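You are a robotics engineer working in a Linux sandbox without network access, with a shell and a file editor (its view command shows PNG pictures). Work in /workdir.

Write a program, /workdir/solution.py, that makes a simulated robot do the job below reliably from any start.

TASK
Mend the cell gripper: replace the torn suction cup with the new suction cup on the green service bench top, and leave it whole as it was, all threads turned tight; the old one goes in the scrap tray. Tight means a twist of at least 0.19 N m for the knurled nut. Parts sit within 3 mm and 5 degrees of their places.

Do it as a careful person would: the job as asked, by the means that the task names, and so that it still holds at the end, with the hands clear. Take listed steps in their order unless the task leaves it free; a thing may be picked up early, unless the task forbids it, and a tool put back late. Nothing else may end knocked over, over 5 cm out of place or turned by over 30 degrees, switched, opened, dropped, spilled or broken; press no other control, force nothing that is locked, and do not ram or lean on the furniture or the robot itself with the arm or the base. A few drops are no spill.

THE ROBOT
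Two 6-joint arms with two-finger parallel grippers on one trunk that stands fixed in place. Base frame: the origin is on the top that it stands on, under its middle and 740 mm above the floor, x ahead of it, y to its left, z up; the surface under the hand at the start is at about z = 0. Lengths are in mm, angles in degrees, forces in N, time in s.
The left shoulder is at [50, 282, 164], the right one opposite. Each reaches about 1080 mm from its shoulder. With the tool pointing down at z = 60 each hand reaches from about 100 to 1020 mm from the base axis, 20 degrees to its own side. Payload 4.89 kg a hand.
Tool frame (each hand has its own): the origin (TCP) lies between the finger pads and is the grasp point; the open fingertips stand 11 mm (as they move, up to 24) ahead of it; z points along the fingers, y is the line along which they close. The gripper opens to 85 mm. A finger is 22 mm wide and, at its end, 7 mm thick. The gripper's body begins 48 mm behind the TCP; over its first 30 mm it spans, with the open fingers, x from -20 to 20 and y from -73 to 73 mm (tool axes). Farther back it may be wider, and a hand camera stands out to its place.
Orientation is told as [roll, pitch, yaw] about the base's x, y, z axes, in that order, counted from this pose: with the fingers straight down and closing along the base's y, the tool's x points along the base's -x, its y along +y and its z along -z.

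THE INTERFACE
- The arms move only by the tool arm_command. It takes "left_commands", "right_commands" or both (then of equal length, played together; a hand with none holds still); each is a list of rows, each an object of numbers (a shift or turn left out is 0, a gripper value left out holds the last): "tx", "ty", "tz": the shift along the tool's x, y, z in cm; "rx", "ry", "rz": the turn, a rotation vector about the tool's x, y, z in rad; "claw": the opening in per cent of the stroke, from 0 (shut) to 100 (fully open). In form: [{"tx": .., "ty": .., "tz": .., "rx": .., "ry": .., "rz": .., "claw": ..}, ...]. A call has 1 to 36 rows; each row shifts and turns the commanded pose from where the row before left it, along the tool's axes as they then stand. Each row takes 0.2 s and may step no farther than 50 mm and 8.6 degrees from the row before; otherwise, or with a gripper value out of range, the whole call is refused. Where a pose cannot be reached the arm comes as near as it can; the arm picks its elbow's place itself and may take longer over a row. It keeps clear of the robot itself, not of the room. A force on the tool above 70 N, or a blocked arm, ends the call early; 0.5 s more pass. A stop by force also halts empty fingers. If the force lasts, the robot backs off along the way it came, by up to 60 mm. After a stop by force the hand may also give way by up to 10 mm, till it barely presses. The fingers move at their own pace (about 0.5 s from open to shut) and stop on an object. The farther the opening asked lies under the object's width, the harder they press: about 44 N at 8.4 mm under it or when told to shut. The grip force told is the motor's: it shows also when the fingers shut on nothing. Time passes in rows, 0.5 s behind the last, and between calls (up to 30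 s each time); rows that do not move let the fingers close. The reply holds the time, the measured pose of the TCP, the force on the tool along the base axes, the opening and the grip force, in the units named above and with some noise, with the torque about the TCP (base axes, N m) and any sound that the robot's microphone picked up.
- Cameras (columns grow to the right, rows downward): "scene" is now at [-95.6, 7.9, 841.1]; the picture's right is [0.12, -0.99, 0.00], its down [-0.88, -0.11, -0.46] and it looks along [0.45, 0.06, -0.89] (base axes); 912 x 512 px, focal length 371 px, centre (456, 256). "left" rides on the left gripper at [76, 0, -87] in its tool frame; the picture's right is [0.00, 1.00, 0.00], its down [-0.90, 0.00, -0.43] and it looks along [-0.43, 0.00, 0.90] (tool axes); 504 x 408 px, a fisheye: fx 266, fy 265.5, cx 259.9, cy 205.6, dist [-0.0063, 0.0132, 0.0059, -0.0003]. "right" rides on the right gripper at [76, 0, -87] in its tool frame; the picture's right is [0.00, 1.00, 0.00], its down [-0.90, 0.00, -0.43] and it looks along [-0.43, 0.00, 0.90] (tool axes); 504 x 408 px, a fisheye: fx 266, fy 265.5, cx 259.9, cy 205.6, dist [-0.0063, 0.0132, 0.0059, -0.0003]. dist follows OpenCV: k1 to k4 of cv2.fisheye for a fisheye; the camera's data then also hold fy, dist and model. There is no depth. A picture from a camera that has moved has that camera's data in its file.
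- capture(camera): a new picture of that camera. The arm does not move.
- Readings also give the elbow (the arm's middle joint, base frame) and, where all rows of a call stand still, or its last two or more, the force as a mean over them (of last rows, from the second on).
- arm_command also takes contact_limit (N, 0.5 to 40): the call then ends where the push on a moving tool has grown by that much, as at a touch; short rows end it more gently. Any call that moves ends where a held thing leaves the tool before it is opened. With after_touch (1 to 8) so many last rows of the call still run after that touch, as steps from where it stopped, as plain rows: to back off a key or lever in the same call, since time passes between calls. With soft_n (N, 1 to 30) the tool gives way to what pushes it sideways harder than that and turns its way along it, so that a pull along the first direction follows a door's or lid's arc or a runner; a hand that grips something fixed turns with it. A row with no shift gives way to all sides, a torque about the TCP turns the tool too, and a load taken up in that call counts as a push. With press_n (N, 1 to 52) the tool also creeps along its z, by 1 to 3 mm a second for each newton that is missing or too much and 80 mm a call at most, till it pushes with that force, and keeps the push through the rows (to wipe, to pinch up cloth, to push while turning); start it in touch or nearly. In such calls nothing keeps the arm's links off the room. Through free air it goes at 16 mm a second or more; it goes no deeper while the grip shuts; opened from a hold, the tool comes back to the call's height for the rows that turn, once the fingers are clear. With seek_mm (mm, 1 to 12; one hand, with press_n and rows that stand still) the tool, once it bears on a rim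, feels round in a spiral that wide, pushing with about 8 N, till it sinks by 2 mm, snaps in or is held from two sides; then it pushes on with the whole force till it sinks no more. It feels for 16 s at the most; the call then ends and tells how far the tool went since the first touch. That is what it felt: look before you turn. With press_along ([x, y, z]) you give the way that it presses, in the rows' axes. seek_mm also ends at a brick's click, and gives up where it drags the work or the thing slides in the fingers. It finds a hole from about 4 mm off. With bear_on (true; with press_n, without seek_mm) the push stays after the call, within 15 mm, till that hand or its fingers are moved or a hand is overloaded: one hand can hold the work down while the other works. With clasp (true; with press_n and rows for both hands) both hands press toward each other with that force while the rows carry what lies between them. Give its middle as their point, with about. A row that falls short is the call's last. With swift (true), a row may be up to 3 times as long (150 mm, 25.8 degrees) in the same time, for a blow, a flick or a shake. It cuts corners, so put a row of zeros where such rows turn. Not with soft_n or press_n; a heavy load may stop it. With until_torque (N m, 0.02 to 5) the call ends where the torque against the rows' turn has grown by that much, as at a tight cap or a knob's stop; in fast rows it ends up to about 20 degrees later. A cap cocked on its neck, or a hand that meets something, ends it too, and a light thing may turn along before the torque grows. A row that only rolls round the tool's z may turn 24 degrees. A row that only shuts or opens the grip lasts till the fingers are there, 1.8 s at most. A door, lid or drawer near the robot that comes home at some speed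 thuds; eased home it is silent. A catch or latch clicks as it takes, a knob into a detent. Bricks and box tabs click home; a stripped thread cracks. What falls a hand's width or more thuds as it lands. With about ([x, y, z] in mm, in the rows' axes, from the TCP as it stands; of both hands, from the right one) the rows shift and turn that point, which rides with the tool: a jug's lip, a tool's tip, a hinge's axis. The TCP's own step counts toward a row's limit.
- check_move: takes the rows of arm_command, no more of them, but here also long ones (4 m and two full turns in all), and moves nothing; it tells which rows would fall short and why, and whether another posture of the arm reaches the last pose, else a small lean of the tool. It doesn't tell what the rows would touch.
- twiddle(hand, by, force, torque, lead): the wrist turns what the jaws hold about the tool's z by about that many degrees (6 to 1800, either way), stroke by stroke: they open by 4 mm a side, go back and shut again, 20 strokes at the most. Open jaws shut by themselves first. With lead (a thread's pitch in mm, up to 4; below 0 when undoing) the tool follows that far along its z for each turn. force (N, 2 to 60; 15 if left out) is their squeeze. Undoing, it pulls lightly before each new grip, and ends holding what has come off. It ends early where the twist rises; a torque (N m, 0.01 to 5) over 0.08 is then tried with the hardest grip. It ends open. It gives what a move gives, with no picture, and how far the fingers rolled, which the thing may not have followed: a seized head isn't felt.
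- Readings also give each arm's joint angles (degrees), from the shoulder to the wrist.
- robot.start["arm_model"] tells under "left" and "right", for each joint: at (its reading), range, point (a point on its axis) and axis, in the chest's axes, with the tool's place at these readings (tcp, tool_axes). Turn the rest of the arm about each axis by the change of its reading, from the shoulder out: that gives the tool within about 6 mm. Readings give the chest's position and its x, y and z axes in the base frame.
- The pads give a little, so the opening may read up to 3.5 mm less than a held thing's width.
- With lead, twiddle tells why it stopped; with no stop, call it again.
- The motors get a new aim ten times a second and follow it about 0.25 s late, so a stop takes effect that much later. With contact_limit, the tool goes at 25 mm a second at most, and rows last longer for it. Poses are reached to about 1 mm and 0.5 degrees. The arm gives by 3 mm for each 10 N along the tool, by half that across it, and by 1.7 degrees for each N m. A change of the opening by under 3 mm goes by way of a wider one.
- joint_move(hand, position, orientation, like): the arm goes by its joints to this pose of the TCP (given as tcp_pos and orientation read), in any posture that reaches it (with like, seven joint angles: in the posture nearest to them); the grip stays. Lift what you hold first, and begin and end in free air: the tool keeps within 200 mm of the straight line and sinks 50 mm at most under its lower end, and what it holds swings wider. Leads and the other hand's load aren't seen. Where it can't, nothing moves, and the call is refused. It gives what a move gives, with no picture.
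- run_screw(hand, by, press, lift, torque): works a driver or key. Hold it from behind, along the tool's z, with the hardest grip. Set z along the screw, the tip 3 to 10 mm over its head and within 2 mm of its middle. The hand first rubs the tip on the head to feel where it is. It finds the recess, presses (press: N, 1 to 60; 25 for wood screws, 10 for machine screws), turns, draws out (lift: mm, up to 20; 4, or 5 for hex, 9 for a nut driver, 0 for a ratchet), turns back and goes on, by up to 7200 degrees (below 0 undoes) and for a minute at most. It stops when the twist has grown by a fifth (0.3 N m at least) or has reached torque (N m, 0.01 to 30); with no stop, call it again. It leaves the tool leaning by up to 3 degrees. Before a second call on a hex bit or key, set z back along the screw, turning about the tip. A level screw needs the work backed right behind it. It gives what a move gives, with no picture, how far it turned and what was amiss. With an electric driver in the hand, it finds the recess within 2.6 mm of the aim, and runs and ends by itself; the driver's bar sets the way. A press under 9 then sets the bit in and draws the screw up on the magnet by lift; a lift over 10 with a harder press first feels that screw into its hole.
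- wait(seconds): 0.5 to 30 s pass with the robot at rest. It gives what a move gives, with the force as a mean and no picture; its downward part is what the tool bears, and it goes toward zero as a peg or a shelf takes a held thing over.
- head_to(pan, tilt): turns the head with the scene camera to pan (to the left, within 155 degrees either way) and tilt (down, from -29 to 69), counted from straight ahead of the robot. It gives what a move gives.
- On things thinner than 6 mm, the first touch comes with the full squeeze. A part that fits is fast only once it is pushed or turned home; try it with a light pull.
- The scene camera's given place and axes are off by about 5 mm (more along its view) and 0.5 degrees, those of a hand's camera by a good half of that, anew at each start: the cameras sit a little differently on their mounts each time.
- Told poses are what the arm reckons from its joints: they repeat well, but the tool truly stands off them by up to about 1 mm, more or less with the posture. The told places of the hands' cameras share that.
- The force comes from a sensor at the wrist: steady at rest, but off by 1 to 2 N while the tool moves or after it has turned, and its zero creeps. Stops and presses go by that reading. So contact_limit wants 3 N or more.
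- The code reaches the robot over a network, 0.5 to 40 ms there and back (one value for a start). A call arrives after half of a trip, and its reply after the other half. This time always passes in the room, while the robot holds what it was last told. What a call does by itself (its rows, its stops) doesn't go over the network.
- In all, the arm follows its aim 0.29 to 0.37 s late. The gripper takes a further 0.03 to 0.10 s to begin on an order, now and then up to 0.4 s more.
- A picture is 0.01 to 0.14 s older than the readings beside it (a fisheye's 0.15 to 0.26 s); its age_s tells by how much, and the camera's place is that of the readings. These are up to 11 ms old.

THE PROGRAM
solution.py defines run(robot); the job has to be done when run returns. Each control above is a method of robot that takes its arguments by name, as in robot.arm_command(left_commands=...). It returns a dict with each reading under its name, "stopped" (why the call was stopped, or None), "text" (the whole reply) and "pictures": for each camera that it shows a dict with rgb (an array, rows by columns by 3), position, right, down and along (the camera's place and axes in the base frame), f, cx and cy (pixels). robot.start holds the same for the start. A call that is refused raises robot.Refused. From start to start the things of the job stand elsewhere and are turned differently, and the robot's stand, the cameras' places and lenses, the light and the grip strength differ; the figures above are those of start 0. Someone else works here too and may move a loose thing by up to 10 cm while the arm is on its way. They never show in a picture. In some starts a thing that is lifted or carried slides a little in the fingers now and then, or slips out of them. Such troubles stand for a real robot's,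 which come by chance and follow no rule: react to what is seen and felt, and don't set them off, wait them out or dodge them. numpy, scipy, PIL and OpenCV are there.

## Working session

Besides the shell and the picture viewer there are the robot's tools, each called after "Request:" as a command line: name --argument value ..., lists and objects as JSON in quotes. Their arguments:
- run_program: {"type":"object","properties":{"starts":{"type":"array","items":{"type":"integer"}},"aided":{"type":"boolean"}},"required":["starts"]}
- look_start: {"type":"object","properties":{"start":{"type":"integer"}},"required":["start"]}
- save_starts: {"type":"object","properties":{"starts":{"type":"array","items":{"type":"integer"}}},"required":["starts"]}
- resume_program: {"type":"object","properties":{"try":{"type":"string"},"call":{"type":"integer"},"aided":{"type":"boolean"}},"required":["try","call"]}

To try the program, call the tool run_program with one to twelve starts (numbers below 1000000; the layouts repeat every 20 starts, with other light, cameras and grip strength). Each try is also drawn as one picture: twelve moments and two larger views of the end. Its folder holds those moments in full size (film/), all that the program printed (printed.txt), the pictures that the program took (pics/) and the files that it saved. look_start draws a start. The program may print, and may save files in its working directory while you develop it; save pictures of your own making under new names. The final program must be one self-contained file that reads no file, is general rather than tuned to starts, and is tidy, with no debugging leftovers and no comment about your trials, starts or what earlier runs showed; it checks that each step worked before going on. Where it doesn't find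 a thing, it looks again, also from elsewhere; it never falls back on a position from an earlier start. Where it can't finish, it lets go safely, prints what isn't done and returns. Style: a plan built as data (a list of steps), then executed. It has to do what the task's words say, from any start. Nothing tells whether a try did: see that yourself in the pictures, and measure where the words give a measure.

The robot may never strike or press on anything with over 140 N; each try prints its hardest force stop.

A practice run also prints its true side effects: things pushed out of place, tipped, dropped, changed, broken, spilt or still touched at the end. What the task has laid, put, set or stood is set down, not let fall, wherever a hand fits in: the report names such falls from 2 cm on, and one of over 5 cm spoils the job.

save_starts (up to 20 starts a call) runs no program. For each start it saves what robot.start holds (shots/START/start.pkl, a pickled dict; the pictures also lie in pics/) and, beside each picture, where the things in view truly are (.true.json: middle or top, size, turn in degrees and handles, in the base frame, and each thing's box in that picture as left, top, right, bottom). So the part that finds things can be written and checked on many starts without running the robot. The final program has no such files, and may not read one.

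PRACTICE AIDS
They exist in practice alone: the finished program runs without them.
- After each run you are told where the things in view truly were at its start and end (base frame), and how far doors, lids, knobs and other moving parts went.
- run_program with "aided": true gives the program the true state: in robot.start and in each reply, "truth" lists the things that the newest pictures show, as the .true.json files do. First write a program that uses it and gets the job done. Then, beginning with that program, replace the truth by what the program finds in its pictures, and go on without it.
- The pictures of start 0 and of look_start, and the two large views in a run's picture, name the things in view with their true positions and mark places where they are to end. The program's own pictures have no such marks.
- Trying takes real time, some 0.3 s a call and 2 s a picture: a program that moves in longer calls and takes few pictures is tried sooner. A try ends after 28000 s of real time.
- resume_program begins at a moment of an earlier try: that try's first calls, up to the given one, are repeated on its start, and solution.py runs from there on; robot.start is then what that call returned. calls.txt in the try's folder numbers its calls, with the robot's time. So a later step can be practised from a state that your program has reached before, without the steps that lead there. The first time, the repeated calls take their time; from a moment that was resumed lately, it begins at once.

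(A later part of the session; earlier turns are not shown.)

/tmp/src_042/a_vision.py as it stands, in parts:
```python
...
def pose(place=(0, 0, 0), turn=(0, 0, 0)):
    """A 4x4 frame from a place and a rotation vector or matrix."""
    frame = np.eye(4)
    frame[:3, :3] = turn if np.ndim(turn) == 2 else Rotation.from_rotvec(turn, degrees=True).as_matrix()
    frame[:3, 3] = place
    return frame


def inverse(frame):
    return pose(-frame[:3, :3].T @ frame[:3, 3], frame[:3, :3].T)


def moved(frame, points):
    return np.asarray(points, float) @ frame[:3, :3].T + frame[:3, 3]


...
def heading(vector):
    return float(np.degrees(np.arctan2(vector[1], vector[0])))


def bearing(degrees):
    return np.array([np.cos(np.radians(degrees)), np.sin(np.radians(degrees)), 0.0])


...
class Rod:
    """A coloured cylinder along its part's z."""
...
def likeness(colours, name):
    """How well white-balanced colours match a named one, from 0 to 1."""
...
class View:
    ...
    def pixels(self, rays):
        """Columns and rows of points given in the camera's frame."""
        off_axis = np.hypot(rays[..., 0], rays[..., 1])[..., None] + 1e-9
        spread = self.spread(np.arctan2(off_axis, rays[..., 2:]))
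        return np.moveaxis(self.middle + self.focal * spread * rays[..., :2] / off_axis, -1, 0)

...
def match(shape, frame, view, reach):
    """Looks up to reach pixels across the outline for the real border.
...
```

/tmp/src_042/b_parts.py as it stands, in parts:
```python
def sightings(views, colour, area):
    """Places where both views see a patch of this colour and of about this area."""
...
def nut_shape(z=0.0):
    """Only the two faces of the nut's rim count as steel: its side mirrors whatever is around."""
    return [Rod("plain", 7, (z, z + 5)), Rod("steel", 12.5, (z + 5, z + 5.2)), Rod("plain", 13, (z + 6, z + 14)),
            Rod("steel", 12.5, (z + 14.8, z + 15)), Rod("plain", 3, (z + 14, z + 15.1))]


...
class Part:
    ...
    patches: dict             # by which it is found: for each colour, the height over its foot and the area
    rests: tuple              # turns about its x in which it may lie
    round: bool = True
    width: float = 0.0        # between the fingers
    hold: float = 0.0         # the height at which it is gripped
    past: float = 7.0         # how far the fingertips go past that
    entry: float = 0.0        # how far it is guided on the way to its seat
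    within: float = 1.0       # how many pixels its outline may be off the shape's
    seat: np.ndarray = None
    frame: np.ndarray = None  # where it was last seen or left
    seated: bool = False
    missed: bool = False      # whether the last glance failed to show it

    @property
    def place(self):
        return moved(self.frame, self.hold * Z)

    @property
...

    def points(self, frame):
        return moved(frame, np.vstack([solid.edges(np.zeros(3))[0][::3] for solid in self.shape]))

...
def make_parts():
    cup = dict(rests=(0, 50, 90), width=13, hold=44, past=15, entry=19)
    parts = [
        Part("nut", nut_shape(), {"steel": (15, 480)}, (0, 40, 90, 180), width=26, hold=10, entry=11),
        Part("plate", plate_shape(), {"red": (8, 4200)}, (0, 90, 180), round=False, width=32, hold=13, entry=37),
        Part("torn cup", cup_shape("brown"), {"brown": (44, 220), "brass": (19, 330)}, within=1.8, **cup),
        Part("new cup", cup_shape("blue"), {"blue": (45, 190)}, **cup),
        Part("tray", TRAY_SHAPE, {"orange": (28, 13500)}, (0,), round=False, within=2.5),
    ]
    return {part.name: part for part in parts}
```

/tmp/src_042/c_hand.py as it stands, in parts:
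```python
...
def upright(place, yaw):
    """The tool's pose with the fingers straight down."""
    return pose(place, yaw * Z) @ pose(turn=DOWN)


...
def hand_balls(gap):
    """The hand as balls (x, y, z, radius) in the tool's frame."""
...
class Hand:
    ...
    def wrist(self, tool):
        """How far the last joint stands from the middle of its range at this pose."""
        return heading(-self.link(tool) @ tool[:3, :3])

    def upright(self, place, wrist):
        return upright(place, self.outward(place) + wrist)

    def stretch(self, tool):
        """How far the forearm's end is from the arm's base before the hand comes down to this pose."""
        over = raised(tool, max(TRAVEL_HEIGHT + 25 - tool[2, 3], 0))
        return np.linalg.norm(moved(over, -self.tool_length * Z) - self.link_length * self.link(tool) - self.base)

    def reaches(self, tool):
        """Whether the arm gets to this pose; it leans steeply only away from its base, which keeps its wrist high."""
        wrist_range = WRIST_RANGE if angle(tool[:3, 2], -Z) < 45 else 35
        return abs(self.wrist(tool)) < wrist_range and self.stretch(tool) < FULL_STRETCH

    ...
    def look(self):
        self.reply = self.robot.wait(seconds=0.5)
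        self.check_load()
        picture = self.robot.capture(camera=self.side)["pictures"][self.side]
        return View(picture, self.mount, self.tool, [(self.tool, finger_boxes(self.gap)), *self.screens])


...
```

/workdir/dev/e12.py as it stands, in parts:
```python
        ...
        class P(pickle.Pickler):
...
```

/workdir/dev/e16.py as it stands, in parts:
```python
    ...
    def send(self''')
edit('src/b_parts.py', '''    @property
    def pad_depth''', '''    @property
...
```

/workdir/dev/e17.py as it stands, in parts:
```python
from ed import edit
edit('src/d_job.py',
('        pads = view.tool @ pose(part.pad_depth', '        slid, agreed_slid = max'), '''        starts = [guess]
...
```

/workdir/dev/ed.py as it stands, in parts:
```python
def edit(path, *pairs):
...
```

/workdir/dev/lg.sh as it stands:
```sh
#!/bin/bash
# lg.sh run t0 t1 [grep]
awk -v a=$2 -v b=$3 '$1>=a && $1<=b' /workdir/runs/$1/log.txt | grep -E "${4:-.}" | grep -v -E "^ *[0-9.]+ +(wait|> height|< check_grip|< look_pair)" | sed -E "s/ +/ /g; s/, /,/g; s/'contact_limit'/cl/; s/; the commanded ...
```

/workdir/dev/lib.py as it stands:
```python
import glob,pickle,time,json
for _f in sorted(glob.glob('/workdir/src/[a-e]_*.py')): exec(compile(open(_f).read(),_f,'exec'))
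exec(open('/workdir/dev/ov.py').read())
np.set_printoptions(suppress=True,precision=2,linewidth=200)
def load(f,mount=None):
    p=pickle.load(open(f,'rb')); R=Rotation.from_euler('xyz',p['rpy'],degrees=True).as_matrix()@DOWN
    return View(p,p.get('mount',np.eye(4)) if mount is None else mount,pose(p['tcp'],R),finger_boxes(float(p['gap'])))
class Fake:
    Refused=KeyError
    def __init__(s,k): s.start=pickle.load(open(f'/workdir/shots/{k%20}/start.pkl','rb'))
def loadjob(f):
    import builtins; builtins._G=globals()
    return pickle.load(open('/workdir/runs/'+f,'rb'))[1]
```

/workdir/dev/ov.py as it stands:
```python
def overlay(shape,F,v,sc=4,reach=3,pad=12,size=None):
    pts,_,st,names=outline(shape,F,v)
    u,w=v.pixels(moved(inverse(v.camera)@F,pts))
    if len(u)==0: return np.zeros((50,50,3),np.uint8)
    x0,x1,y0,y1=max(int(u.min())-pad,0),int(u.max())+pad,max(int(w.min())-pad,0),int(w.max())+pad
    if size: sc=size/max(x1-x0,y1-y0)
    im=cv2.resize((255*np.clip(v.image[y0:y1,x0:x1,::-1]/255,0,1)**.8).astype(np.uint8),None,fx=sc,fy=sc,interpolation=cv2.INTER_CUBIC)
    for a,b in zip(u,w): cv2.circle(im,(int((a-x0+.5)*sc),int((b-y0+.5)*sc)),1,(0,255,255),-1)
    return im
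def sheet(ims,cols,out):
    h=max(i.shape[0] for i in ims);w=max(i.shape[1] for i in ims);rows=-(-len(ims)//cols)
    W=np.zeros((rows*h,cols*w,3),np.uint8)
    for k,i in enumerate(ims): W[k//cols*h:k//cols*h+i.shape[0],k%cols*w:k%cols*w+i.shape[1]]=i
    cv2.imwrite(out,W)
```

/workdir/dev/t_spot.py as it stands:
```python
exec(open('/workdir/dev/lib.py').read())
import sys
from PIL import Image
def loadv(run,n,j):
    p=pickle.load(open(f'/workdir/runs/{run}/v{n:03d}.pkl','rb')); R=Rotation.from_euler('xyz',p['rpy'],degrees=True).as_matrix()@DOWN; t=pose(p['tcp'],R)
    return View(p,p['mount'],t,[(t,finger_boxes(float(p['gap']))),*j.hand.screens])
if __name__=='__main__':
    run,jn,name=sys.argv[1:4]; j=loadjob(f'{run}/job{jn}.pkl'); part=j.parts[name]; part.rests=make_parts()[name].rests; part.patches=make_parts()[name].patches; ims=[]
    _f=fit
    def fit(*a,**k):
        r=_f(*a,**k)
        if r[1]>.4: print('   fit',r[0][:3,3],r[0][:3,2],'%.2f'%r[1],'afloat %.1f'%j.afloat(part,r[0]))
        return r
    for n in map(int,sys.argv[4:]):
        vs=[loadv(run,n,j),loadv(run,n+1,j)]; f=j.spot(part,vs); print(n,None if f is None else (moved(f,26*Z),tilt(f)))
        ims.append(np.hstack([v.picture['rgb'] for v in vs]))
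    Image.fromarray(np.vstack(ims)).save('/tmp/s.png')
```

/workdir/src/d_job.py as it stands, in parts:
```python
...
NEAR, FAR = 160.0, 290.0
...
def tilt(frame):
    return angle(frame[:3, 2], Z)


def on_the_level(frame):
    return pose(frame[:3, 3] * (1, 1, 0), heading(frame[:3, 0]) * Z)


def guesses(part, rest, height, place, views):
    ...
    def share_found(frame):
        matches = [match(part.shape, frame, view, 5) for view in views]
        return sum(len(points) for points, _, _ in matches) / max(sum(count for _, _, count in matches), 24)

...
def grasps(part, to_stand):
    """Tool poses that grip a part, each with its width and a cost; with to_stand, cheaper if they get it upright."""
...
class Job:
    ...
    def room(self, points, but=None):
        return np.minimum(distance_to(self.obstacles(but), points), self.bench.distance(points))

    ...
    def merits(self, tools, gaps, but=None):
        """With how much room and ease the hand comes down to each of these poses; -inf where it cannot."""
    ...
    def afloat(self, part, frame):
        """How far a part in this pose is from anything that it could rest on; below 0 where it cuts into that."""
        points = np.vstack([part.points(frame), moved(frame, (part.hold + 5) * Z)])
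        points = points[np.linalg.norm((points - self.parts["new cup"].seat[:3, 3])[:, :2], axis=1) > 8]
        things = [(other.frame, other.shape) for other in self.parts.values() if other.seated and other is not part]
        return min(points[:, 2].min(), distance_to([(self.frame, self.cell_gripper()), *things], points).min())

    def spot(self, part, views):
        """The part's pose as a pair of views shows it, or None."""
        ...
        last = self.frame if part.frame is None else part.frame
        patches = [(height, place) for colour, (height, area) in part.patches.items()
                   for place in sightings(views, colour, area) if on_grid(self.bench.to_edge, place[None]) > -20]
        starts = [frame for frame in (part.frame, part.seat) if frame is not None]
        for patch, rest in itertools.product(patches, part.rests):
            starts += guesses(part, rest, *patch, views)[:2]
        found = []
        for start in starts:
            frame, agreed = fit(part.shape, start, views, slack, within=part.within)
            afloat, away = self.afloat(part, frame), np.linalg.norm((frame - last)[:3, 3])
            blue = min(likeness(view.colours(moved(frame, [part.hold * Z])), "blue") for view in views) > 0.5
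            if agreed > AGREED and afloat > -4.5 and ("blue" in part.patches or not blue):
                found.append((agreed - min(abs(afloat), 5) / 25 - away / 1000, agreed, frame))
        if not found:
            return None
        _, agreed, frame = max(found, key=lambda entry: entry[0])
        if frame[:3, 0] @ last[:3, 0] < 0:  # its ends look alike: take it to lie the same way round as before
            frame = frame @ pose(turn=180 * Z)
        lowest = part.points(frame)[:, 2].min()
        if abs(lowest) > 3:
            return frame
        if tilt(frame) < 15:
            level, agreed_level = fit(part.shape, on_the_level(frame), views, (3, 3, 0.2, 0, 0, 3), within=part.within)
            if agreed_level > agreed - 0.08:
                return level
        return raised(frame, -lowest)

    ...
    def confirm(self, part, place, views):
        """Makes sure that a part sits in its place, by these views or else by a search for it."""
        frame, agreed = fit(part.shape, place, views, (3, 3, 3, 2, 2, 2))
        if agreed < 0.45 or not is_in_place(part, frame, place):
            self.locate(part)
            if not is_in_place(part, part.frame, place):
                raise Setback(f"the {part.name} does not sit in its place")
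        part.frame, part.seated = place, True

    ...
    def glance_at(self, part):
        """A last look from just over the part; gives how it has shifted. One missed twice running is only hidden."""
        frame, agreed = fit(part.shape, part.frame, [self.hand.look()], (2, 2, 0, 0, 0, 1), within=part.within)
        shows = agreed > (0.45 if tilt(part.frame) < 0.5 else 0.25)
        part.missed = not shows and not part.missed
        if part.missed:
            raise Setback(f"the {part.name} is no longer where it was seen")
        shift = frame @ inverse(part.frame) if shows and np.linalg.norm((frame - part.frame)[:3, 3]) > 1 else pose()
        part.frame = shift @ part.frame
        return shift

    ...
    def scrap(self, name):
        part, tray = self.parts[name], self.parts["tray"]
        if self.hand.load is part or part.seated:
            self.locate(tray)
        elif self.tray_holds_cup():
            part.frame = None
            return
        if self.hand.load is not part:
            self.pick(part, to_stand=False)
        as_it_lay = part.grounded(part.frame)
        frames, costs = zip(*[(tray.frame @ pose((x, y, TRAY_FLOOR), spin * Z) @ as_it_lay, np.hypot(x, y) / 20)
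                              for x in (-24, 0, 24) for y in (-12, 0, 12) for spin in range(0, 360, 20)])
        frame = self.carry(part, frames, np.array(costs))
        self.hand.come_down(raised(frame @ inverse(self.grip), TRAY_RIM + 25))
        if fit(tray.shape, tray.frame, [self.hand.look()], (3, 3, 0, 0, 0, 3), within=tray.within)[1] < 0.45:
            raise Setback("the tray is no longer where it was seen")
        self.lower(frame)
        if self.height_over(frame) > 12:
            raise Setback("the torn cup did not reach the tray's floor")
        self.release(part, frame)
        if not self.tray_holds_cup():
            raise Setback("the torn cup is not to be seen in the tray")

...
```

```bash
cd /workdir; cat > /tmp/t.py <<'E'
exec(open('/workdir/dev/lib.py').read())
run='runs/045_start617'
n=[l.split()[2] for l in open(run+'/log.txt') if 'SAVED' in l and 'set_aside plate' in l][1]; print(n)
j=loadjob(f'{run[5:]}/job{n}.pkl'); P=j.parts['plate']; P.frame=pose((600.5,36.4,0),77.9*Z); h=j.hand
print(h.base)
for yaw in range(90,271,15):
    t=upright(P.place*(1,1,0)+50*bearing(yaw)+NEAR*Z,yaw); b=hand_balls(85); c=moved(t,b[:,:3])
    print(yaw,t[:3,3],round(h.wrist(t)),round(h.stretch(t)),h.reaches(t),round((j.room(c)-b[:,3]).min(),1),j.merits([t],85))
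o=grasps(P,True); tools,w,c=map(np.array,zip(*o)); m=j.merits(tools,w+12,P)-c
for k in np.argsort(-m)[:3]: print(tools[k][:3,3],tools[k][:3,2],w[k],c[k],m[k])
E
python3 /tmp/t.py;  t=$(grep "DROP nut" runs/045_start619/log.txt | awk '{print $1}'); W=190 dev/lg.sh 045_start619 $t 330 "DROP|PIC|< spot|!!|GRIP|cl: 15|nudge|pick" | sed -E 's/suct.*knur/knur/; s/; torn.*//' | head -50
```

```text
108
[ 60.1 419.9 163.9]
90 [600.5  86.4 160. ] 109 612 True -36.5 [-inf]
105 [587.56  84.7  160.  ] 125 604 True -27.6 [-inf]
120 [575.5  79.7 160. ] 141 597 True -13.9 [-inf]
135 [565.14  71.76 160.  ] 157 594 True -17.4 [-inf]
150 [557.2  61.4 160. ] 173 593 False -19.0 [-inf]
165 [552.2   49.34 160.  ] -171 596 False -18.7 [-inf]
180 [550.5  36.4 160. ] -154 602 True -16.5 [-inf]
195 [552.2   23.46 160.  ] -138 610 True -18.7 [-inf]
210 [557.2  11.4 160. ] -123 620 True -19.0 [-inf]
225 [565.14   1.04 160.  ] -107 631 True -17.4 [-inf]
240 [575.5  -6.9 160. ] -92 642 True -13.9 [-inf]
255 [587.56 -11.9  160.  ] -77 653 True -27.6 [-inf]
270 [600.5 -13.6 160. ] -62 663 True -36.5 [-inf]
[600.5   36.4   29.62] [ 0.  0. -1.] 32.0 0.0 -inf
[600.5   36.4   31.62] [ 0.  0. -1.] 32.0 2.2 -inf
[600.5   36.4   33.62] [ 0.  0. -1.] 32.0 4.4 -inf
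 132.4 !! DROP nut [318.1,20.7,190.4]
 136.7 !! carry Setback('the nut slipped out of the fingers')
 136.7 !! stand_aside Setback('the nut slipped out of the fingers')
 136.7 !! set_aside Setback('the nut slipped out of the fingers')
 141.1 PIC v008 knur [318,21,121] t0 y-57.0
 143.2 PIC v009 knur [318,21,121] t0 y-57.0
 143.2 < spot <[317.4 21.2 114.5] tilt 3.0 yaw 177.9>
 143.2 > pick . nut
 148.6 PIC v010 knur [318,21,121] t0 y-57.0
 150.7 PIC v011 knur [318,21,121] t0 y-57.0
 150.7 < spot <[317.5 20.3 134.4] tilt 179.6 yaw 174.6>
 158.9 PIC v012 knur [318,21,121] t0 y-57.0
 165.5 !! pick Setback('the nut does not lift freely')
 165.5 !! set_aside Setback('the nut does not lift freely')
 171.9 PIC v013 knur [318,21,121] t0 y-57.0
 174.0 PIC v014 knur [318,21,121] t0 y-57.0
 174.0 < spot <[317.4 20.1 134.2] tilt 177.1 yaw 174.6>
 174.0 > pick . nut
 179.1 PIC v015 knur [318,21,121] t0 y-57.0
 181.2 PIC v016 knur [318,21,121] t0 y-57.0
 181.2 < spot <[317.3 20.3 134.3] tilt 179.0 yaw 176.1>
 189.7 PIC v017 knur [318,21,121] t0 y-57.0
 196.3 !! pick Setback('the nut does not lift freely')
 196.3 !! set_aside Setback('the nut does not lift freely')
 202.9 PIC v018 knur [318,21,121] t0 y-57.0
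 205.0 PIC v019 knur [318,21,121] t0 y-57.0
 205.0 < spot <[317.4 21. 114.7] tilt 2.4 yaw -179.1>
 205.0 > pick . nut
 210.2 PIC v020 knur [318,21,121] t0 y-57.0
 212.3 PIC v021 knur [318,21,121] t0 y-57.0
 212.3 < spot <[317.5 20.3 134.1] tilt 179.3 yaw 175.0>
 220.1 PIC v022 knur [318,21,121] t0 y-57.0
 226.7 !! pick Setback('the nut does not lift freely')
 226.7 !! set_aside Setback('the nut does not lift freely')
 233.3 PIC v023 knur [318,21,121] t0 y-57.0
 235.4 PIC v024 knur [318,21,121] t0 y-57.0
 235.4 < spot <[317.3 20.2 134.2] tilt 177.3 yaw 176.2>
 235.4 > pick . nut
 240.7 PIC v025 knur [318,21,121] t0 y-57.0
 242.8 PIC v026 knur [318,21,121] t0 y-57.0
 242.8 < spot <[317.2 20.3 134.1] tilt 179.5 yaw 174.5>
 250.5 PIC v027 knur [318,21,121] t0 y-57.0
 257.1 !! pick Setback('the nut does not lift freely')
 257.1 !! set_aside Setback('the nut does not lift freely')
 263.6 PIC v028 knur [318,21,121] t0 y-57.0
 265.7 PIC v029 knur [318,21,121] t0 y-57.0
 265.7 < spot <[317.2 20. 134. ] tilt 176.7 yaw 176.3>
 265.7 > pick . nut
 271.3 PIC v030 knur [318,21,121] t0 y-57.0
 273.4 PIC v031 knur [318,21,121] t0 y-57.0
```

```bash
cd /workdir; W=220 dev/lg.sh 045_start619 158 167 | sed -E 's/suct.*knur/knur/; s/; torn.*//'; W=220 dev/lg.sh 045_start619 273 330 | grep -v " fit " | sed -E 's/suct.*knur/knur/; s/; torn.*//' | head -50; grep -l "nut does not lift" runs/*/printed.txt; for f in runs/0[2-4]*/log.txt; do grep -A12 -m1 "SAVED.*set_aside nut" $f >/dev/null; n=$(grep -c "SAVED.*set_aside nut" $f); if [ $n -gt 1 ]; then echo $f $n $(awk '/SAVED.*set_aside nut/{c++} c==2 && /PIC/{print; exit}' $f | grep -o "knur[^;]*"); fi; done | grep -E " 12[0-9]\]"
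```

```text
 158.9 PIC v012 knur [318,21,121] t0 y-57.0
 158.9 fit 1 (2,2,0,0,0,1) (<[317.4 20. 134.4] tilt 179.6 yaw 174.6>,0.897)
 161.0 a 7 {cl: 6.0} [314.0,10.4,150.6] [0.2,-24.9,69.8] [-0.1,-0.1,0.6] [-0.01,-0.02,0.0] 37.5 0.2 
 162.2 a 3 {cl: 6.0} [313.6,10.6,144.8] [-0.3,-25.2,70.0] [0.0,0.0,-0.7] [0.04,-0.01,-0.01] 37.5 0.1 
 163.3 a 1 [314.1,11.0,145.2] [-0.4,-25.2,70.0] [0.4,-0.1,-0.5] [0.0,-0.06,-0.01] 25.5 39.8 
 164.4 a 2 {cl: 15} [314.4,11.0,145.2] [-0.3,-25.2,70.0] [0.2,-1.6,0.1] [0.0,0.02,0.02] 25.5 39.4 ["stopped in row 2 : touch
 165.5 a 1 [314.4,11.0,145.2] [-0.3,-25.2,70.0] [0.0,0.2,0.2] [-0.04,0.01,0.01] 37.5 0.1 
 165.5 !! pick Setback('the nut does not lift freely')
 165.5 !! set_aside Setback('the nut does not lift freely')
 165.5 SAVED 116 set_aside nut
 165.5 > set_aside . nut
 165.5 > locate . nut
 165.5 > look_pair . [317.4 20.2 124.4] 160 .
 166.3 a 1 [314.0,11.2,190.3] [-0.4,-25.0,70.0] [-0.1,0.0,-0.5] [0.02,-0.02,-0.02] 37.5 0.1 
 273.4 PIC v031 knur [318,21,121] t0 y-57.0
 273.4 > spot . nut [2]
 273.4 < spot <[317.5 20. 134.1] tilt 176.9 yaw 174.9>
 273.4 < locate [2]
 277.4 a 1 [277.1,70.6,159.3] [-0.3,-0.2,90.3] [0.1,-0.5,0.3] [0.08,0.04,0.0] 38.1 0.1 
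 278.3 a 1 [277.1,70.4,190.0] [-0.4,-0.2,90.3] [0.4,0.1,0.2] [-0.02,0.08,-0.03] 38.1 0.0 
 279.7 a 4 [313.7,10.8,189.8] [0.5,-25.1,69.5] [-0.4,0.1,-0.5] [0.0,-0.05,-0.04] 38.1 0.0 
 280.6 a 1 [314.3,11.9,181.2] [-0.3,-24.8,70.3] [-0.1,-0.3,0.7] [-0.03,0.0,-0.01] 38.1 0.1 
 281.4 a 1 {cl: 10} [314.3,11.0,181.0] [-0.2,-24.8,70.3] [0.2,0.6,0.0] [-0.07,0.03,0.0] 38.1 0.1 
 282.4 PIC v032 knur [318,21,121] t0 y-57.0
 284.6 a 7 {cl: 6.0} [313.5,11.4,150.2] [0.4,-25.1,69.6] [0.2,-0.3,-0.6] [0.08,0.03,0.02] 38.1 0.1 
 285.8 a 3 {cl: 6.0} [314.0,11.6,144.9] [0.0,-25.4,70.3] [0.2,-0.4,0.2] [0.03,0.02,0.02] 38.1 0.0 
 286.8 a 1 [314.4,11.4,145.2] [-0.2,-25.4,70.3] [1.7,-0.8,1.3] [-0.04,-0.06,-0.03] 25.5 39.5 
 288.1 a 3 {cl: 15} [314.6,11.3,153.5] [-0.1,-25.2,70.3] [-0.3,-0.3,-1.5] [0.1,-0.05,-0.04] 25.5 40.2 
 288.1 > draw_out . nut
 288.1 GRIP <[-3.5 -0.2 14. ] tilt 22.6 yaw 77.0>
 288.1 > stand_aside . nut
 288.1 > carry . nut . .
 295.1 a 3 [314.2,11.5,193.4] [-0.1,-25.2,70.3] [0.3,-0.1,-1.2] [0.06,0.03,0.0] 25.5 39.6 
 296.6 a 4 [314.3,11.4,194.2] [0.1,0.2,83.3] [0.4,-0.8,-0.9] [0.15,0.1,-0.02] 25.5 39.5 
 298.6 a 7 [314.3,11.9,194.2] [-0.1,0.3,-61.3] [-2.3,-4.0,-3.2] [0.84,-0.36,-0.02] 25.5 40.2 
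 301.2 a 10 [467.5,-1.9,194.6] [-0.1,67.1,-90.8] [-4.5,-3.0,-2.3] [0.81,-0.33,-0.6] 25.5 39.5 
 301.2 < carry <[467.7 10.6 12.8] tilt 90.0 yaw -2.0>
 307.8 a 8 {cl: 10} [467.9,-0.5,46.9] [1.2,67.1,-89.5] [0.5,-0.4,-0.2] [-0.01,0.02,0.08] 25.2 40.2 
 307.8 > check_grip . nut
 308.8 PIC v033 knur [468,24,37] t92 y179.0
 308.8 GRIP <[-3.5 -0.2 14. ] tilt 22.6 yaw 77.0>
 308.8 > lower . <[467.7 10.6 12.8] tilt 90.0 yaw -2.0>
 310.4 a 4 {cl: 6.0} [467.8,-0.7,29.8] [-0.3,67.6,-90.9] [-0.6,-0.2,-0.1] [-0.06,-0.02,-0.08] 25.2 39.9 
 311.6 a 3 {cl: 6.0} [467.7,-0.6,24.4] [-0.3,67.5,-90.4] [0.3,-0.1,-0.9] [0.04,0.01,0.05] 25.2 40.6 
 313.1 a 6 {cl: 6.0} [468.0,-1.1,22.0] [-0.3,67.6,-90.4] [-0.1,0.3,0.3] [0.14,0.0,-0.03] 25.2 39.3 ["stopped in row 5 : touch
 313.1 < height_over 0.622
 313.1 > release . nut <[467.7 10.6 12.8] tilt 90.0 yaw -2.0>
 314.2 a 1 [468.0,-1.1,22.0] [-0.3,67.6,-90.9] [0.1,0.0,-0.2] [0.03,0.0,-0.02] 37.2 0.1 
 316.0 a 4 {cl: 15} [467.7,-0.9,51.7] [-0.3,67.6,-90.9] [-0.3,0.2,-1.2] [0.16,-0.01,-0.05] 37.2 0.0 
 316.0 SAVED 247 set_aside plate
 316.0 > set_aside . plate
 316.0 > pick . plate
 317.3 a 1 [467.8,-0.9,51.6] [-0.3,67.6,-90.9] [-0.7,0.3,-0.6] [0.07,-0.04,-0.1] 44.5 0.1 
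 318.7 a 4 [467.5,-1.0,190.2] [-0.3,67.4,-90.9] [-0.2,-0.2,-0.4] [0.08,0.0,-0.03] 44.5 0.1 
 321.4 a 10 [467.5,-1.4,190.0] [-0.1,0.2,-52.4] [2.5,-0.7,-0.5] [-0.07,0.42,0.01] 44.5 0.1 
 323.1 a 5 [317.5,21.1,190.2] [0.1,0.1,-90.4] [2.3,-1.2,-0.6] [0.09,0.38,0.01] 44.5 0.1 
 323.9 a 1 [316.9,20.1,162.9] [0.1,-0.1,-90.4] [2.2,-1.8,-1.2] [0.14,0.36,0.02] 44.5 0.0 
 325.0 a 1 {cl: 10} [318.1,20.7,154.4] [0.1,-0.3,-90.4] [-0.7,-0.1,0.5] [0.01,-0.1,-0.01] 44.5 0.2 
 327.0 a 7 {cl: 6.0} [317.4,20.7,122.5] [0.0,0.3,-90.4] [-0.2,-0.1,-0.5] [0.01,-0.03,0.01] 44.5 0.1 
 328.2 a 3 {cl: 6.0} [317.7,20.6,118.1] [0.1,-0.3,-90.9] [0.4,0.4,0.0] [-0.06,0.06,0.0] 44.5 0.1 
 329.9 a 1 [317.7,20.7,118.3] [0.1,-0.3,-90.9] [0.2,-0.1,0.2] [0.0,0.11,-0.02] 31.9 39.8 
runs/045_start619/printed.txt
runs/036_start318/log.txt 2 knur [368, -29, 121] t0 y-54.0
runs/045_start619/log.txt 6 knur [318, 21, 121] t0 y-57.0
```

```bash
cd /workdir; W=150 dev/lg.sh 045_start619 143 151 " fit "; grep -E "SAVED" runs/045_start619/log.txt | sed -n 14,22p; W=170 dev/lg.sh 045_start619 600 1200 "look_pair . .4[67]|< spot|!! [lg]|PIC" | sed -E 's/suct.*knur/knur/; s/; torn.*//' | grep -A3 -E "look_pair . .4[67][0-9.]* 2[2-9]|!!" | head -70
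```

```text
 143.2 fit 2 (6,6,8,12,12,8) (<[318.1 20.7 0. ] tilt 0.0 yaw 89.5>,0)
 143.2 fit 2 (6,6,8,12,12,8) (<[317.3 20.7 114.5] tilt 0.9 yaw 86.5>,0.944)
 143.2 fit 2 (6,6,8,12,12,8) (<[317.4 20.6 114.5] tilt 0.5 yaw 1.1>,0.951)
 143.2 fit 2 (6,6,8,12,12,8) (<[317.3 21.2 114.5] tilt 3.2 yaw 7.4>,0.924)
 143.2 fit 2 (6,6,8,12,12,8) (<[317.4 21.2 114.5] tilt 3.0 yaw -2.1>,0.931)
 143.2 fit 2 (6,6,8,12,12,8) (<[325.2 26.1 119.1] tilt 46.1 yaw -49.1>,0.667)
 143.2 fit 2 (6,6,8,12,12,8) (<[309.5 26.7 117.8] tilt 44.0 yaw 50.7>,0.68)
 143.2 fit 2 (6,6,8,12,12,8) (<[317.4 20.4 134.5] tilt 179.3 yaw -5.2>,0.931)
 143.2 fit 2 (6,6,8,12,12,8) (<[267.1 353.3 8.7] tilt 0.0 yaw 0.0>,0)
 143.2 fit 2 (6,6,8,12,12,8) (<[267.1 363. 12.2] tilt 40.0 yaw 0.0>,0)
 143.2 fit 2 (6,6,8,12,12,8) (<[265.4 362.8 12.2] tilt 40.0 yaw 10.0>,0)
 143.2 fit 2 (6,6,8,12,12,8) (<[267.1 368.3 23.7] tilt 90.0 yaw 0.0>,0)
 143.2 fit 2 (6,6,8,12,12,8) (<[264.5 368.1 23.7] tilt 90.0 yaw 10.0>,0)
 143.2 fit 2 (6,6,8,12,12,8) (<[267.1 353.3 38.7] tilt 180.0 yaw 0.0>,0)
 150.7 fit 2 (6,6,8,12,12,8) (<[317.5 20.7 114.4] tilt 2.0 yaw 179.1>,0.944)
 150.7 fit 2 (6,6,8,12,12,8) (<[317.6 20.6 114.4] tilt 1.6 yaw 87.4>,0.951)
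 150.7 fit 2 (6,6,8,12,12,8) (<[317.4 20.4 114.3] tilt 0.3 yaw 1.4>,0.993)
 150.7 fit 2 (6,6,8,12,12,8) (<[317.5 21.3 114.5] tilt 4.6 yaw 18.1>,0.882)
 150.7 fit 2 (6,6,8,12,12,8) (<[317.6 21.3 114.5] tilt 4.6 yaw 8.3>,0.882)
 150.7 fit 2 (6,6,8,12,12,8) (<[325.2 25.1 119.5] tilt 45.0 yaw -51.5>,0.71)
 150.7 fit 2 (6,6,8,12,12,8) (<[310.1 26.8 117.2] tilt 42.8 yaw 38.2>,0.695)
 150.7 fit 2 (6,6,8,12,12,8) (<[317.5 20.3 134.4] tilt 179.6 yaw -5.4>,0.986)
 150.7 fit 2 (6,6,8,12,12,8) (<[266.2 365.7 0. ] tilt 0.0 yaw 0.0>,0)
 150.7 fit 2 (6,6,8,12,12,8) (<[266.4 373.8 4.5] tilt 40.0 yaw 0.0>,0)
 150.7 fit 2 (6,6,8,12,12,8) (<[264.7 373.7 4.5] tilt 40.0 yaw 10.0>,0)
 150.7 fit 2 (6,6,8,12,12,8) (<[265.8 384. 13. ] tilt 90.0 yaw 0.0>,0)
 150.7 fit 2 (6,6,8,12,12,8) (<[263.2 383.8 13. ] tilt 90.0 yaw 10.0>,0)
 150.7 fit 2 (6,6,8,12,12,8) (<[264.9 375.4 23.9] tilt 180.0 yaw 0.0>,0)
 347.4  SAVED 271 scrap torn cup
 377.2  SAVED 294 scrap torn cup
 493.8  SAVED 385 seat new cup
 526.4  SAVED 410 seat new cup
 647.0  SAVED 496 seat plate
 700.9  SAVED 535 start_nut nut
 867.0  SAVED 699 start_nut nut
1058.1  SAVED 889 start_nut nut
1254.2  SAVED 1081 start_nut nut
 780.0 > look_pair . [466.9 26.2 16. ] 160 .
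 786.0 PIC v095 knur [470,24,13] t90 y178.0
 788.1 PIC v096 knur [470,24,13] t90 y178.0
 788.1 > look_pair . [466.9 26.2 16. ] 160 .
 795.5 PIC v097 knur [470,24,13] t90 y178.0
 797.7 PIC v098 knur [470,24,13] t90 y178.0
 797.7 > look_pair . [466.9 26.2 16. ] 160 .
 805.3 PIC v099 knur [470,24,13] t90 y178.0
 807.4 PIC v100 knur [470,24,13] t90 y178.0
 813.0 PIC v101 knur [470,24,13] t90 y178.0
--
 867.0 !! locate Setback('the nut is nowhere to be seen')
 867.0 > look_pair . [468. 20.6 12.8] 160 .
 872.1 PIC v115 knur [470,24,13] t90 y178.0
 874.2 PIC v116 knur [470,24,13] t90 y178.0
--
 977.3 > look_pair . [471.1 25.4 20.3] 160 .
 983.3 PIC v141 knur [470,24,13] t90 y178.0
 985.4 PIC v142 knur [470,24,13] t90 y178.0
 985.4 > look_pair . [471.1 25.4 20.3] 160 .
 992.8 PIC v143 knur [470,24,13] t90 y178.0
 994.9 PIC v144 knur [470,24,13] t90 y178.0
 994.9 > look_pair . [471.1 25.4 20.3] 160 .
1003.2 PIC v145 knur [470,24,13] t90 y178.0
1005.3 PIC v146 knur [470,24,13] t90 y178.0
1011.1 PIC v147 knur [470,24,13] t90 y178.0
--
1058.1 !! look_pair Setback('the arm did not get to its aim')
1058.1 !! locate Setback('the arm did not get to its aim')
1058.1 > look_pair . [468. 20.6 12.8] 160 .
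1061.1 PIC v159 knur [470,24,13] t90 y178.0
1063.2 PIC v160 knur [470,24,13] t90 y178.0
--
1168.4 > look_pair . [470.2 28.2 8.9] 160 .
1173.9 PIC v185 knur [470,24,13] t90 y178.0
1176.0 PIC v186 knur [470,24,13] t90 y178.0
1176.0 > look_pair . [470.2 28.2 8.9] 160 .
1183.4 PIC v187 knur [470,24,13] t90 y178.0
1185.5 PIC v188 knur [470,24,13] t90 y178.0
1185.5 > look_pair . [470.2 28.2 8.9] 160 .
1193.7 PIC v189 knur [470,24,13] t90 y178.0
1195.8 PIC v190 knur [470,24,13] t90 y178.0
```

```bash
cd /workdir; python3 - <<'E'
__name__='x'
exec(open('/workdir/dev/t_spot.py').read())
from PIL import ImageDraw
j=loadjob('045_start619/job535.pkl')
ks=[93,94,95,96,97,98,99,100,115,116,117,118,141,142,143,144,145,146]
S=Image.new('RGB',(6*240,3*240))
for i,k in enumerate(ks):
    v=loadv('045_start619',k,j); c,r=v.pixels(moved(inverse(v.camera),[470,24,13.]))
    im=Image.fromarray(v.picture['rgb']).crop((c-40,r-40,c+40,r+40)).resize((240,240),Image.BICUBIC); ImageDraw.Draw(im).text((4,4),f'{k} {v.camera[:3,3].round()}',fill='yellow'); S.paste(im,(i%6*240,i//6*240))
S.save('/tmp/s.png')
E
W=250 dev/lg.sh 045_start619 1045 1058.1 | grep -v " fit " | tail -14
```

```text
1051.3 > look_pair . [ 420. -200. 0.] 290 .
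1053.0 a 1 [512.5,54.6,190.3] [-0.2,-0.4,0.0] [1.4,2.0,0.7] [-0.44,0.26,-0.01] 85.1 0.1 
1055.1 a 8 [466.4,-207.7,275.5] [0.3,0.1,-12.4] [1.3,1.7,0.2] [-0.39,0.25,-0.01] 85.1 0.0 ['left hand out of reach,approached as far as the arm can: row 7 (row 7: the arm would meet the other arm; short by 6.0 mm and 0.0 degrees)']
1055.9 a 2 [466.9,-207.3,275.7] [0.1,0.1,-12.4] [1.1,2.0,0.8] [-0.41,0.22,-0.01] 85.1 0.0 ['left hand out of reach,approached as far as the arm can: row 1 (row 1: the arm would meet the other arm; short by 24.0 mm and 1.0 degrees)']
1058.1 a 7 [513.5,54.0,189.9] [-0.5,0.0,-0.3] [1.3,1.6,0.8] [-0.39,0.22,-0.01] 85.1 0.1 
1058.1 !! look_pair Setback('the arm did not get to its aim')
1058.1 !! locate Setback('the arm did not get to its aim')
1058.1 !! pick Setback('the arm did not get to its aim')
1058.1 !! start_nut Setback('the arm did not get to its aim')
1058.1 SAVED 889 start_nut nut
1058.1 > start_nut . nut
1058.1 > pick . nut
1058.1 > locate . nut
1058.1 > look_pair . [468. 20.6 12.8] 160 .
```

View /tmp/s.png

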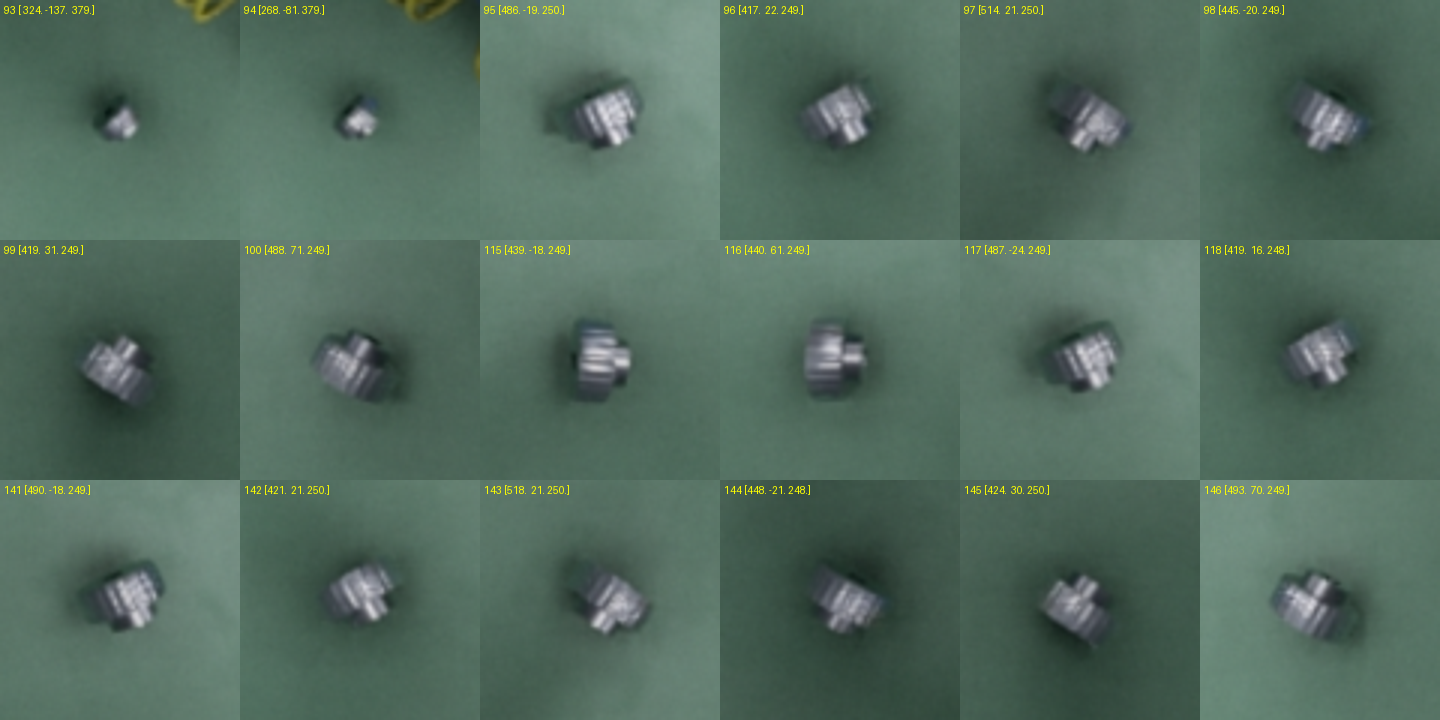

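```bash
cd /workdir; cp -r src /tmp/src_045; python3 - <<'E'
import sys; sys.path.insert(0,'dev')
from ed import edit
edit('src/b_parts.py',
'''    """Only the two faces of the nut's rim count as steel: its side mirrors whatever is around."""''',
'''    """Only the two faces of the nut's rim count as steel: its upright side mirrors whatever is around."""''',
'''    seat: np.ndarray = None
''','''    side_shape: list = None   # how it looks on its side, if that differs
    seat: np.ndarray = None
''',
'''    def points(self, frame):
''','''    def looks(self, frame):
        """The shape that it shows in this pose."""
        return self.side_shape if self.side_shape and abs(frame[2, 2]) < 0.4 else self.shape

    def fit(self, guess, views, slack):
        return fit(self.looks(guess), guess, views, slack, within=self.within)

    def points(self, frame):
''',
'''(0, 40, 90, 180), width=26, hold=10, entry=11),''',
'''(0, 40, 90, 180), width=26, hold=10, entry=11,
             side_shape=[Rod("steel", 6.5, (0, 5)), Rod("steel", 12.5, (5, 15))]),''')
edit('src/d_job.py',
'match(part.shape, frame, view, 5)','match(part.looks(frame), frame, view, 5)',
'fit(part.shape, start, views, slack, within=part.within)','part.fit(start, views, slack)',
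'fit(part.shape, on_the_level(frame), views, (3, 3, 0.2, 0, 0, 3), within=part.within)','part.fit(on_the_level(frame), views, (3, 3, 0.2, 0, 0, 3))',
'fit(part.shape, place, views, (3, 3, 3, 2, 2, 2))','part.fit(place, views, (3, 3, 3, 2, 2, 2))',
'fit(part.shape, part.frame, [self.hand.look()], (2, 2, 0, 0, 0, 1), within=part.within)','part.fit(part.frame, [self.hand.look()], (2, 2, 0, 0, 0, 1))',
'fit(tray.shape, tray.frame, [self.hand.look()], (3, 3, 0, 0, 0, 3), within=tray.within)','tray.fit(tray.frame, [self.hand.look()], (3, 3, 0, 0, 0, 3))')
edit('dev/lib.py',"    return pickle.load(open('/workdir/runs/'+f,'rb'))[1]","""    j=pickle.load(open('/workdir/runs/'+f,'rb'))[1]
    for name, new in make_parts().items():
        for k, v in new.__dict__.items():
            if k not in ('seat', 'frame', 'seated'): setattr(j.parts[name], k, v)
    return j""")
E
cat > dev/t_side.py <<'E'
__name__='x'
exec(open('/workdir/dev/t_spot.py').read())
j=loadjob('045_start619/job535.pkl'); P=j.parts['nut']; P.frame=None
_f=fit; R=[]
def fit(*a,**k):
    r=_f(*a,**k); R.append((round(float(r[1]),2),round(tilt(r[0])),round(heading(r[0][:3,2])),round(float(j.afloat(P,r[0])),1))); return r
for k in (93,95,97,99,115,117,141,143,145,159):
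    R.clear(); f=j.spot(P,[loadv('045_start619',n,j) for n in (k,k+1)]); print(k,None if f is None else (moved(f,7.5*Z),f[:3,2]),sorted(R)[::-1][:4])
E
python3 dev/t_side.py
```

```text
93 (array([466.85,  27.8 ,  14.04]), array([ 0.01, -0.63,  0.78])) [(0.82, 39, -89, 3.9), (0.66, 49, -85, 3.6), (0.57, 33, 41, 1.0), (0.45, 85, 161, 10.4)]
95 None [(0.49, 45, 44, -4.7), (0.47, 22, -152, -11.3), (0.43, 56, -174, -4.6), (0.43, 42, -131, -10.6)]
97 None [(0.33, 51, 149, -2.9), (0.28, 51, 149, 0.8), (0.22, 76, -146, 0.8), (0.22, 7, 102, 3.7)]
99 None [(0.37, 45, 151, 2.0), (0.33, 40, -173, 4.2), (0.33, 33, -60, -17.4), (0.27, 162, 78, 0.2)]
115 None [(0.25, 43, 23, 6.6), (0.22, 87, -26, 6.4), (0.22, 51, 26, 13.9), (0.21, 7, 89, 9.7)]
117 None [(0.44, 41, 52, -3.8), (0.43, 34, 55, -4.6), (0.42, 43, 49, -3.9), (0.41, 51, -176, 0.4)]
141 None [(0.52, 52, 33, -8.8), (0.51, 51, 40, -6.8), (0.42, 56, -174, -7.0), (0.4, 129, -140, -4.2)]
143 None [(0.44, 46, 109, 0.1), (0.4, 57, -65, -4.7), (0.22, 175, -10, 6.4), (0.21, 10, -20, -4.7)]
145 None [(0.35, 34, -61, -13.2), (0.31, 41, -65, -8.4), (0.26, 165, 49, 8.8), (0.26, 37, -12, -0.9)]
159 None [(0.35, 31, 3, 9.2), (0.28, 90, 91, 12.4), (0.24, 6, 82, 9.5), (0.22, 173, 99, 17.0)]
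```

```bash
cd /workdir; cat > /tmp/t.py <<'E'
__name__='x'
exec(open('/workdir/dev/t_spot.py').read())
j=loadjob('045_start619/job535.pkl'); P=j.parts['nut']; ims=[]
T=pose((470,24-7.5,13),-90*X)
for k in (95,97,99,115,143,145):
    vs=[loadv('045_start619',n,j) for n in (k,k+1)]
    f,a=P.fit(T,vs,(6,6,8,12,12,8)); print(k,moved(f,7.5*Z),f[:3,2],a,fit(P.side_shape,T,vs,(6,6,8,12,12,8),within=2)[1],list(sightings(vs,'steel',480)))
    for v in vs:
        ims.append(overlay(P.side_shape,T,v,size=240))
        v.image=np.repeat(likeness(v.image,'steel')[...,None],3,2)*255; ims.append(overlay(P.side_shape,T,v,size=240))
sheet(ims,6,'/tmp/s.png')
E
python3 /tmp/t.py
```

```text
95 [467.1   24.4   22.56] [0.04 0.98 0.17] 0.344 0.36 [array([338.28,  62.96,  87.34]), array([467.47,  22.77,  19.43]), array([356.6 ,  80.99,  12.21])]
97 [469.35  23.97  19.95] [0.11 0.99 0.09] 0.34959349593495936 0.3983739837398374 [array([467.82,  22.42,  20.61]), array([383.77, 181.04, 122.27])]
99 [471.83  22.2   15.51] [ 0.03  1.   -0.08] 0.3706896551724138 0.4051724137931034 [array([468.02,  21.82,  18.67])]
115 [469.45  24.03  19.14] [0.13 0.95 0.28] 0.36 0.424 [array([467.52,  22.7 ,  22.01])]
143 [471.71  23.89  16.77] [-0.15  0.98  0.11] 0.25203252032520324 0.34959349593495936 [array([467.46,  22.8 ,  18.94]), array([275.92, 138.87,  -3.54]), array([384.49, 183.  , 120.38])]
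145 [470.04  22.6   16.59] [ 0.02  0.99 -0.1 ] 0.352 0.4 [array([468.22,  22.06,  18.94])]
```

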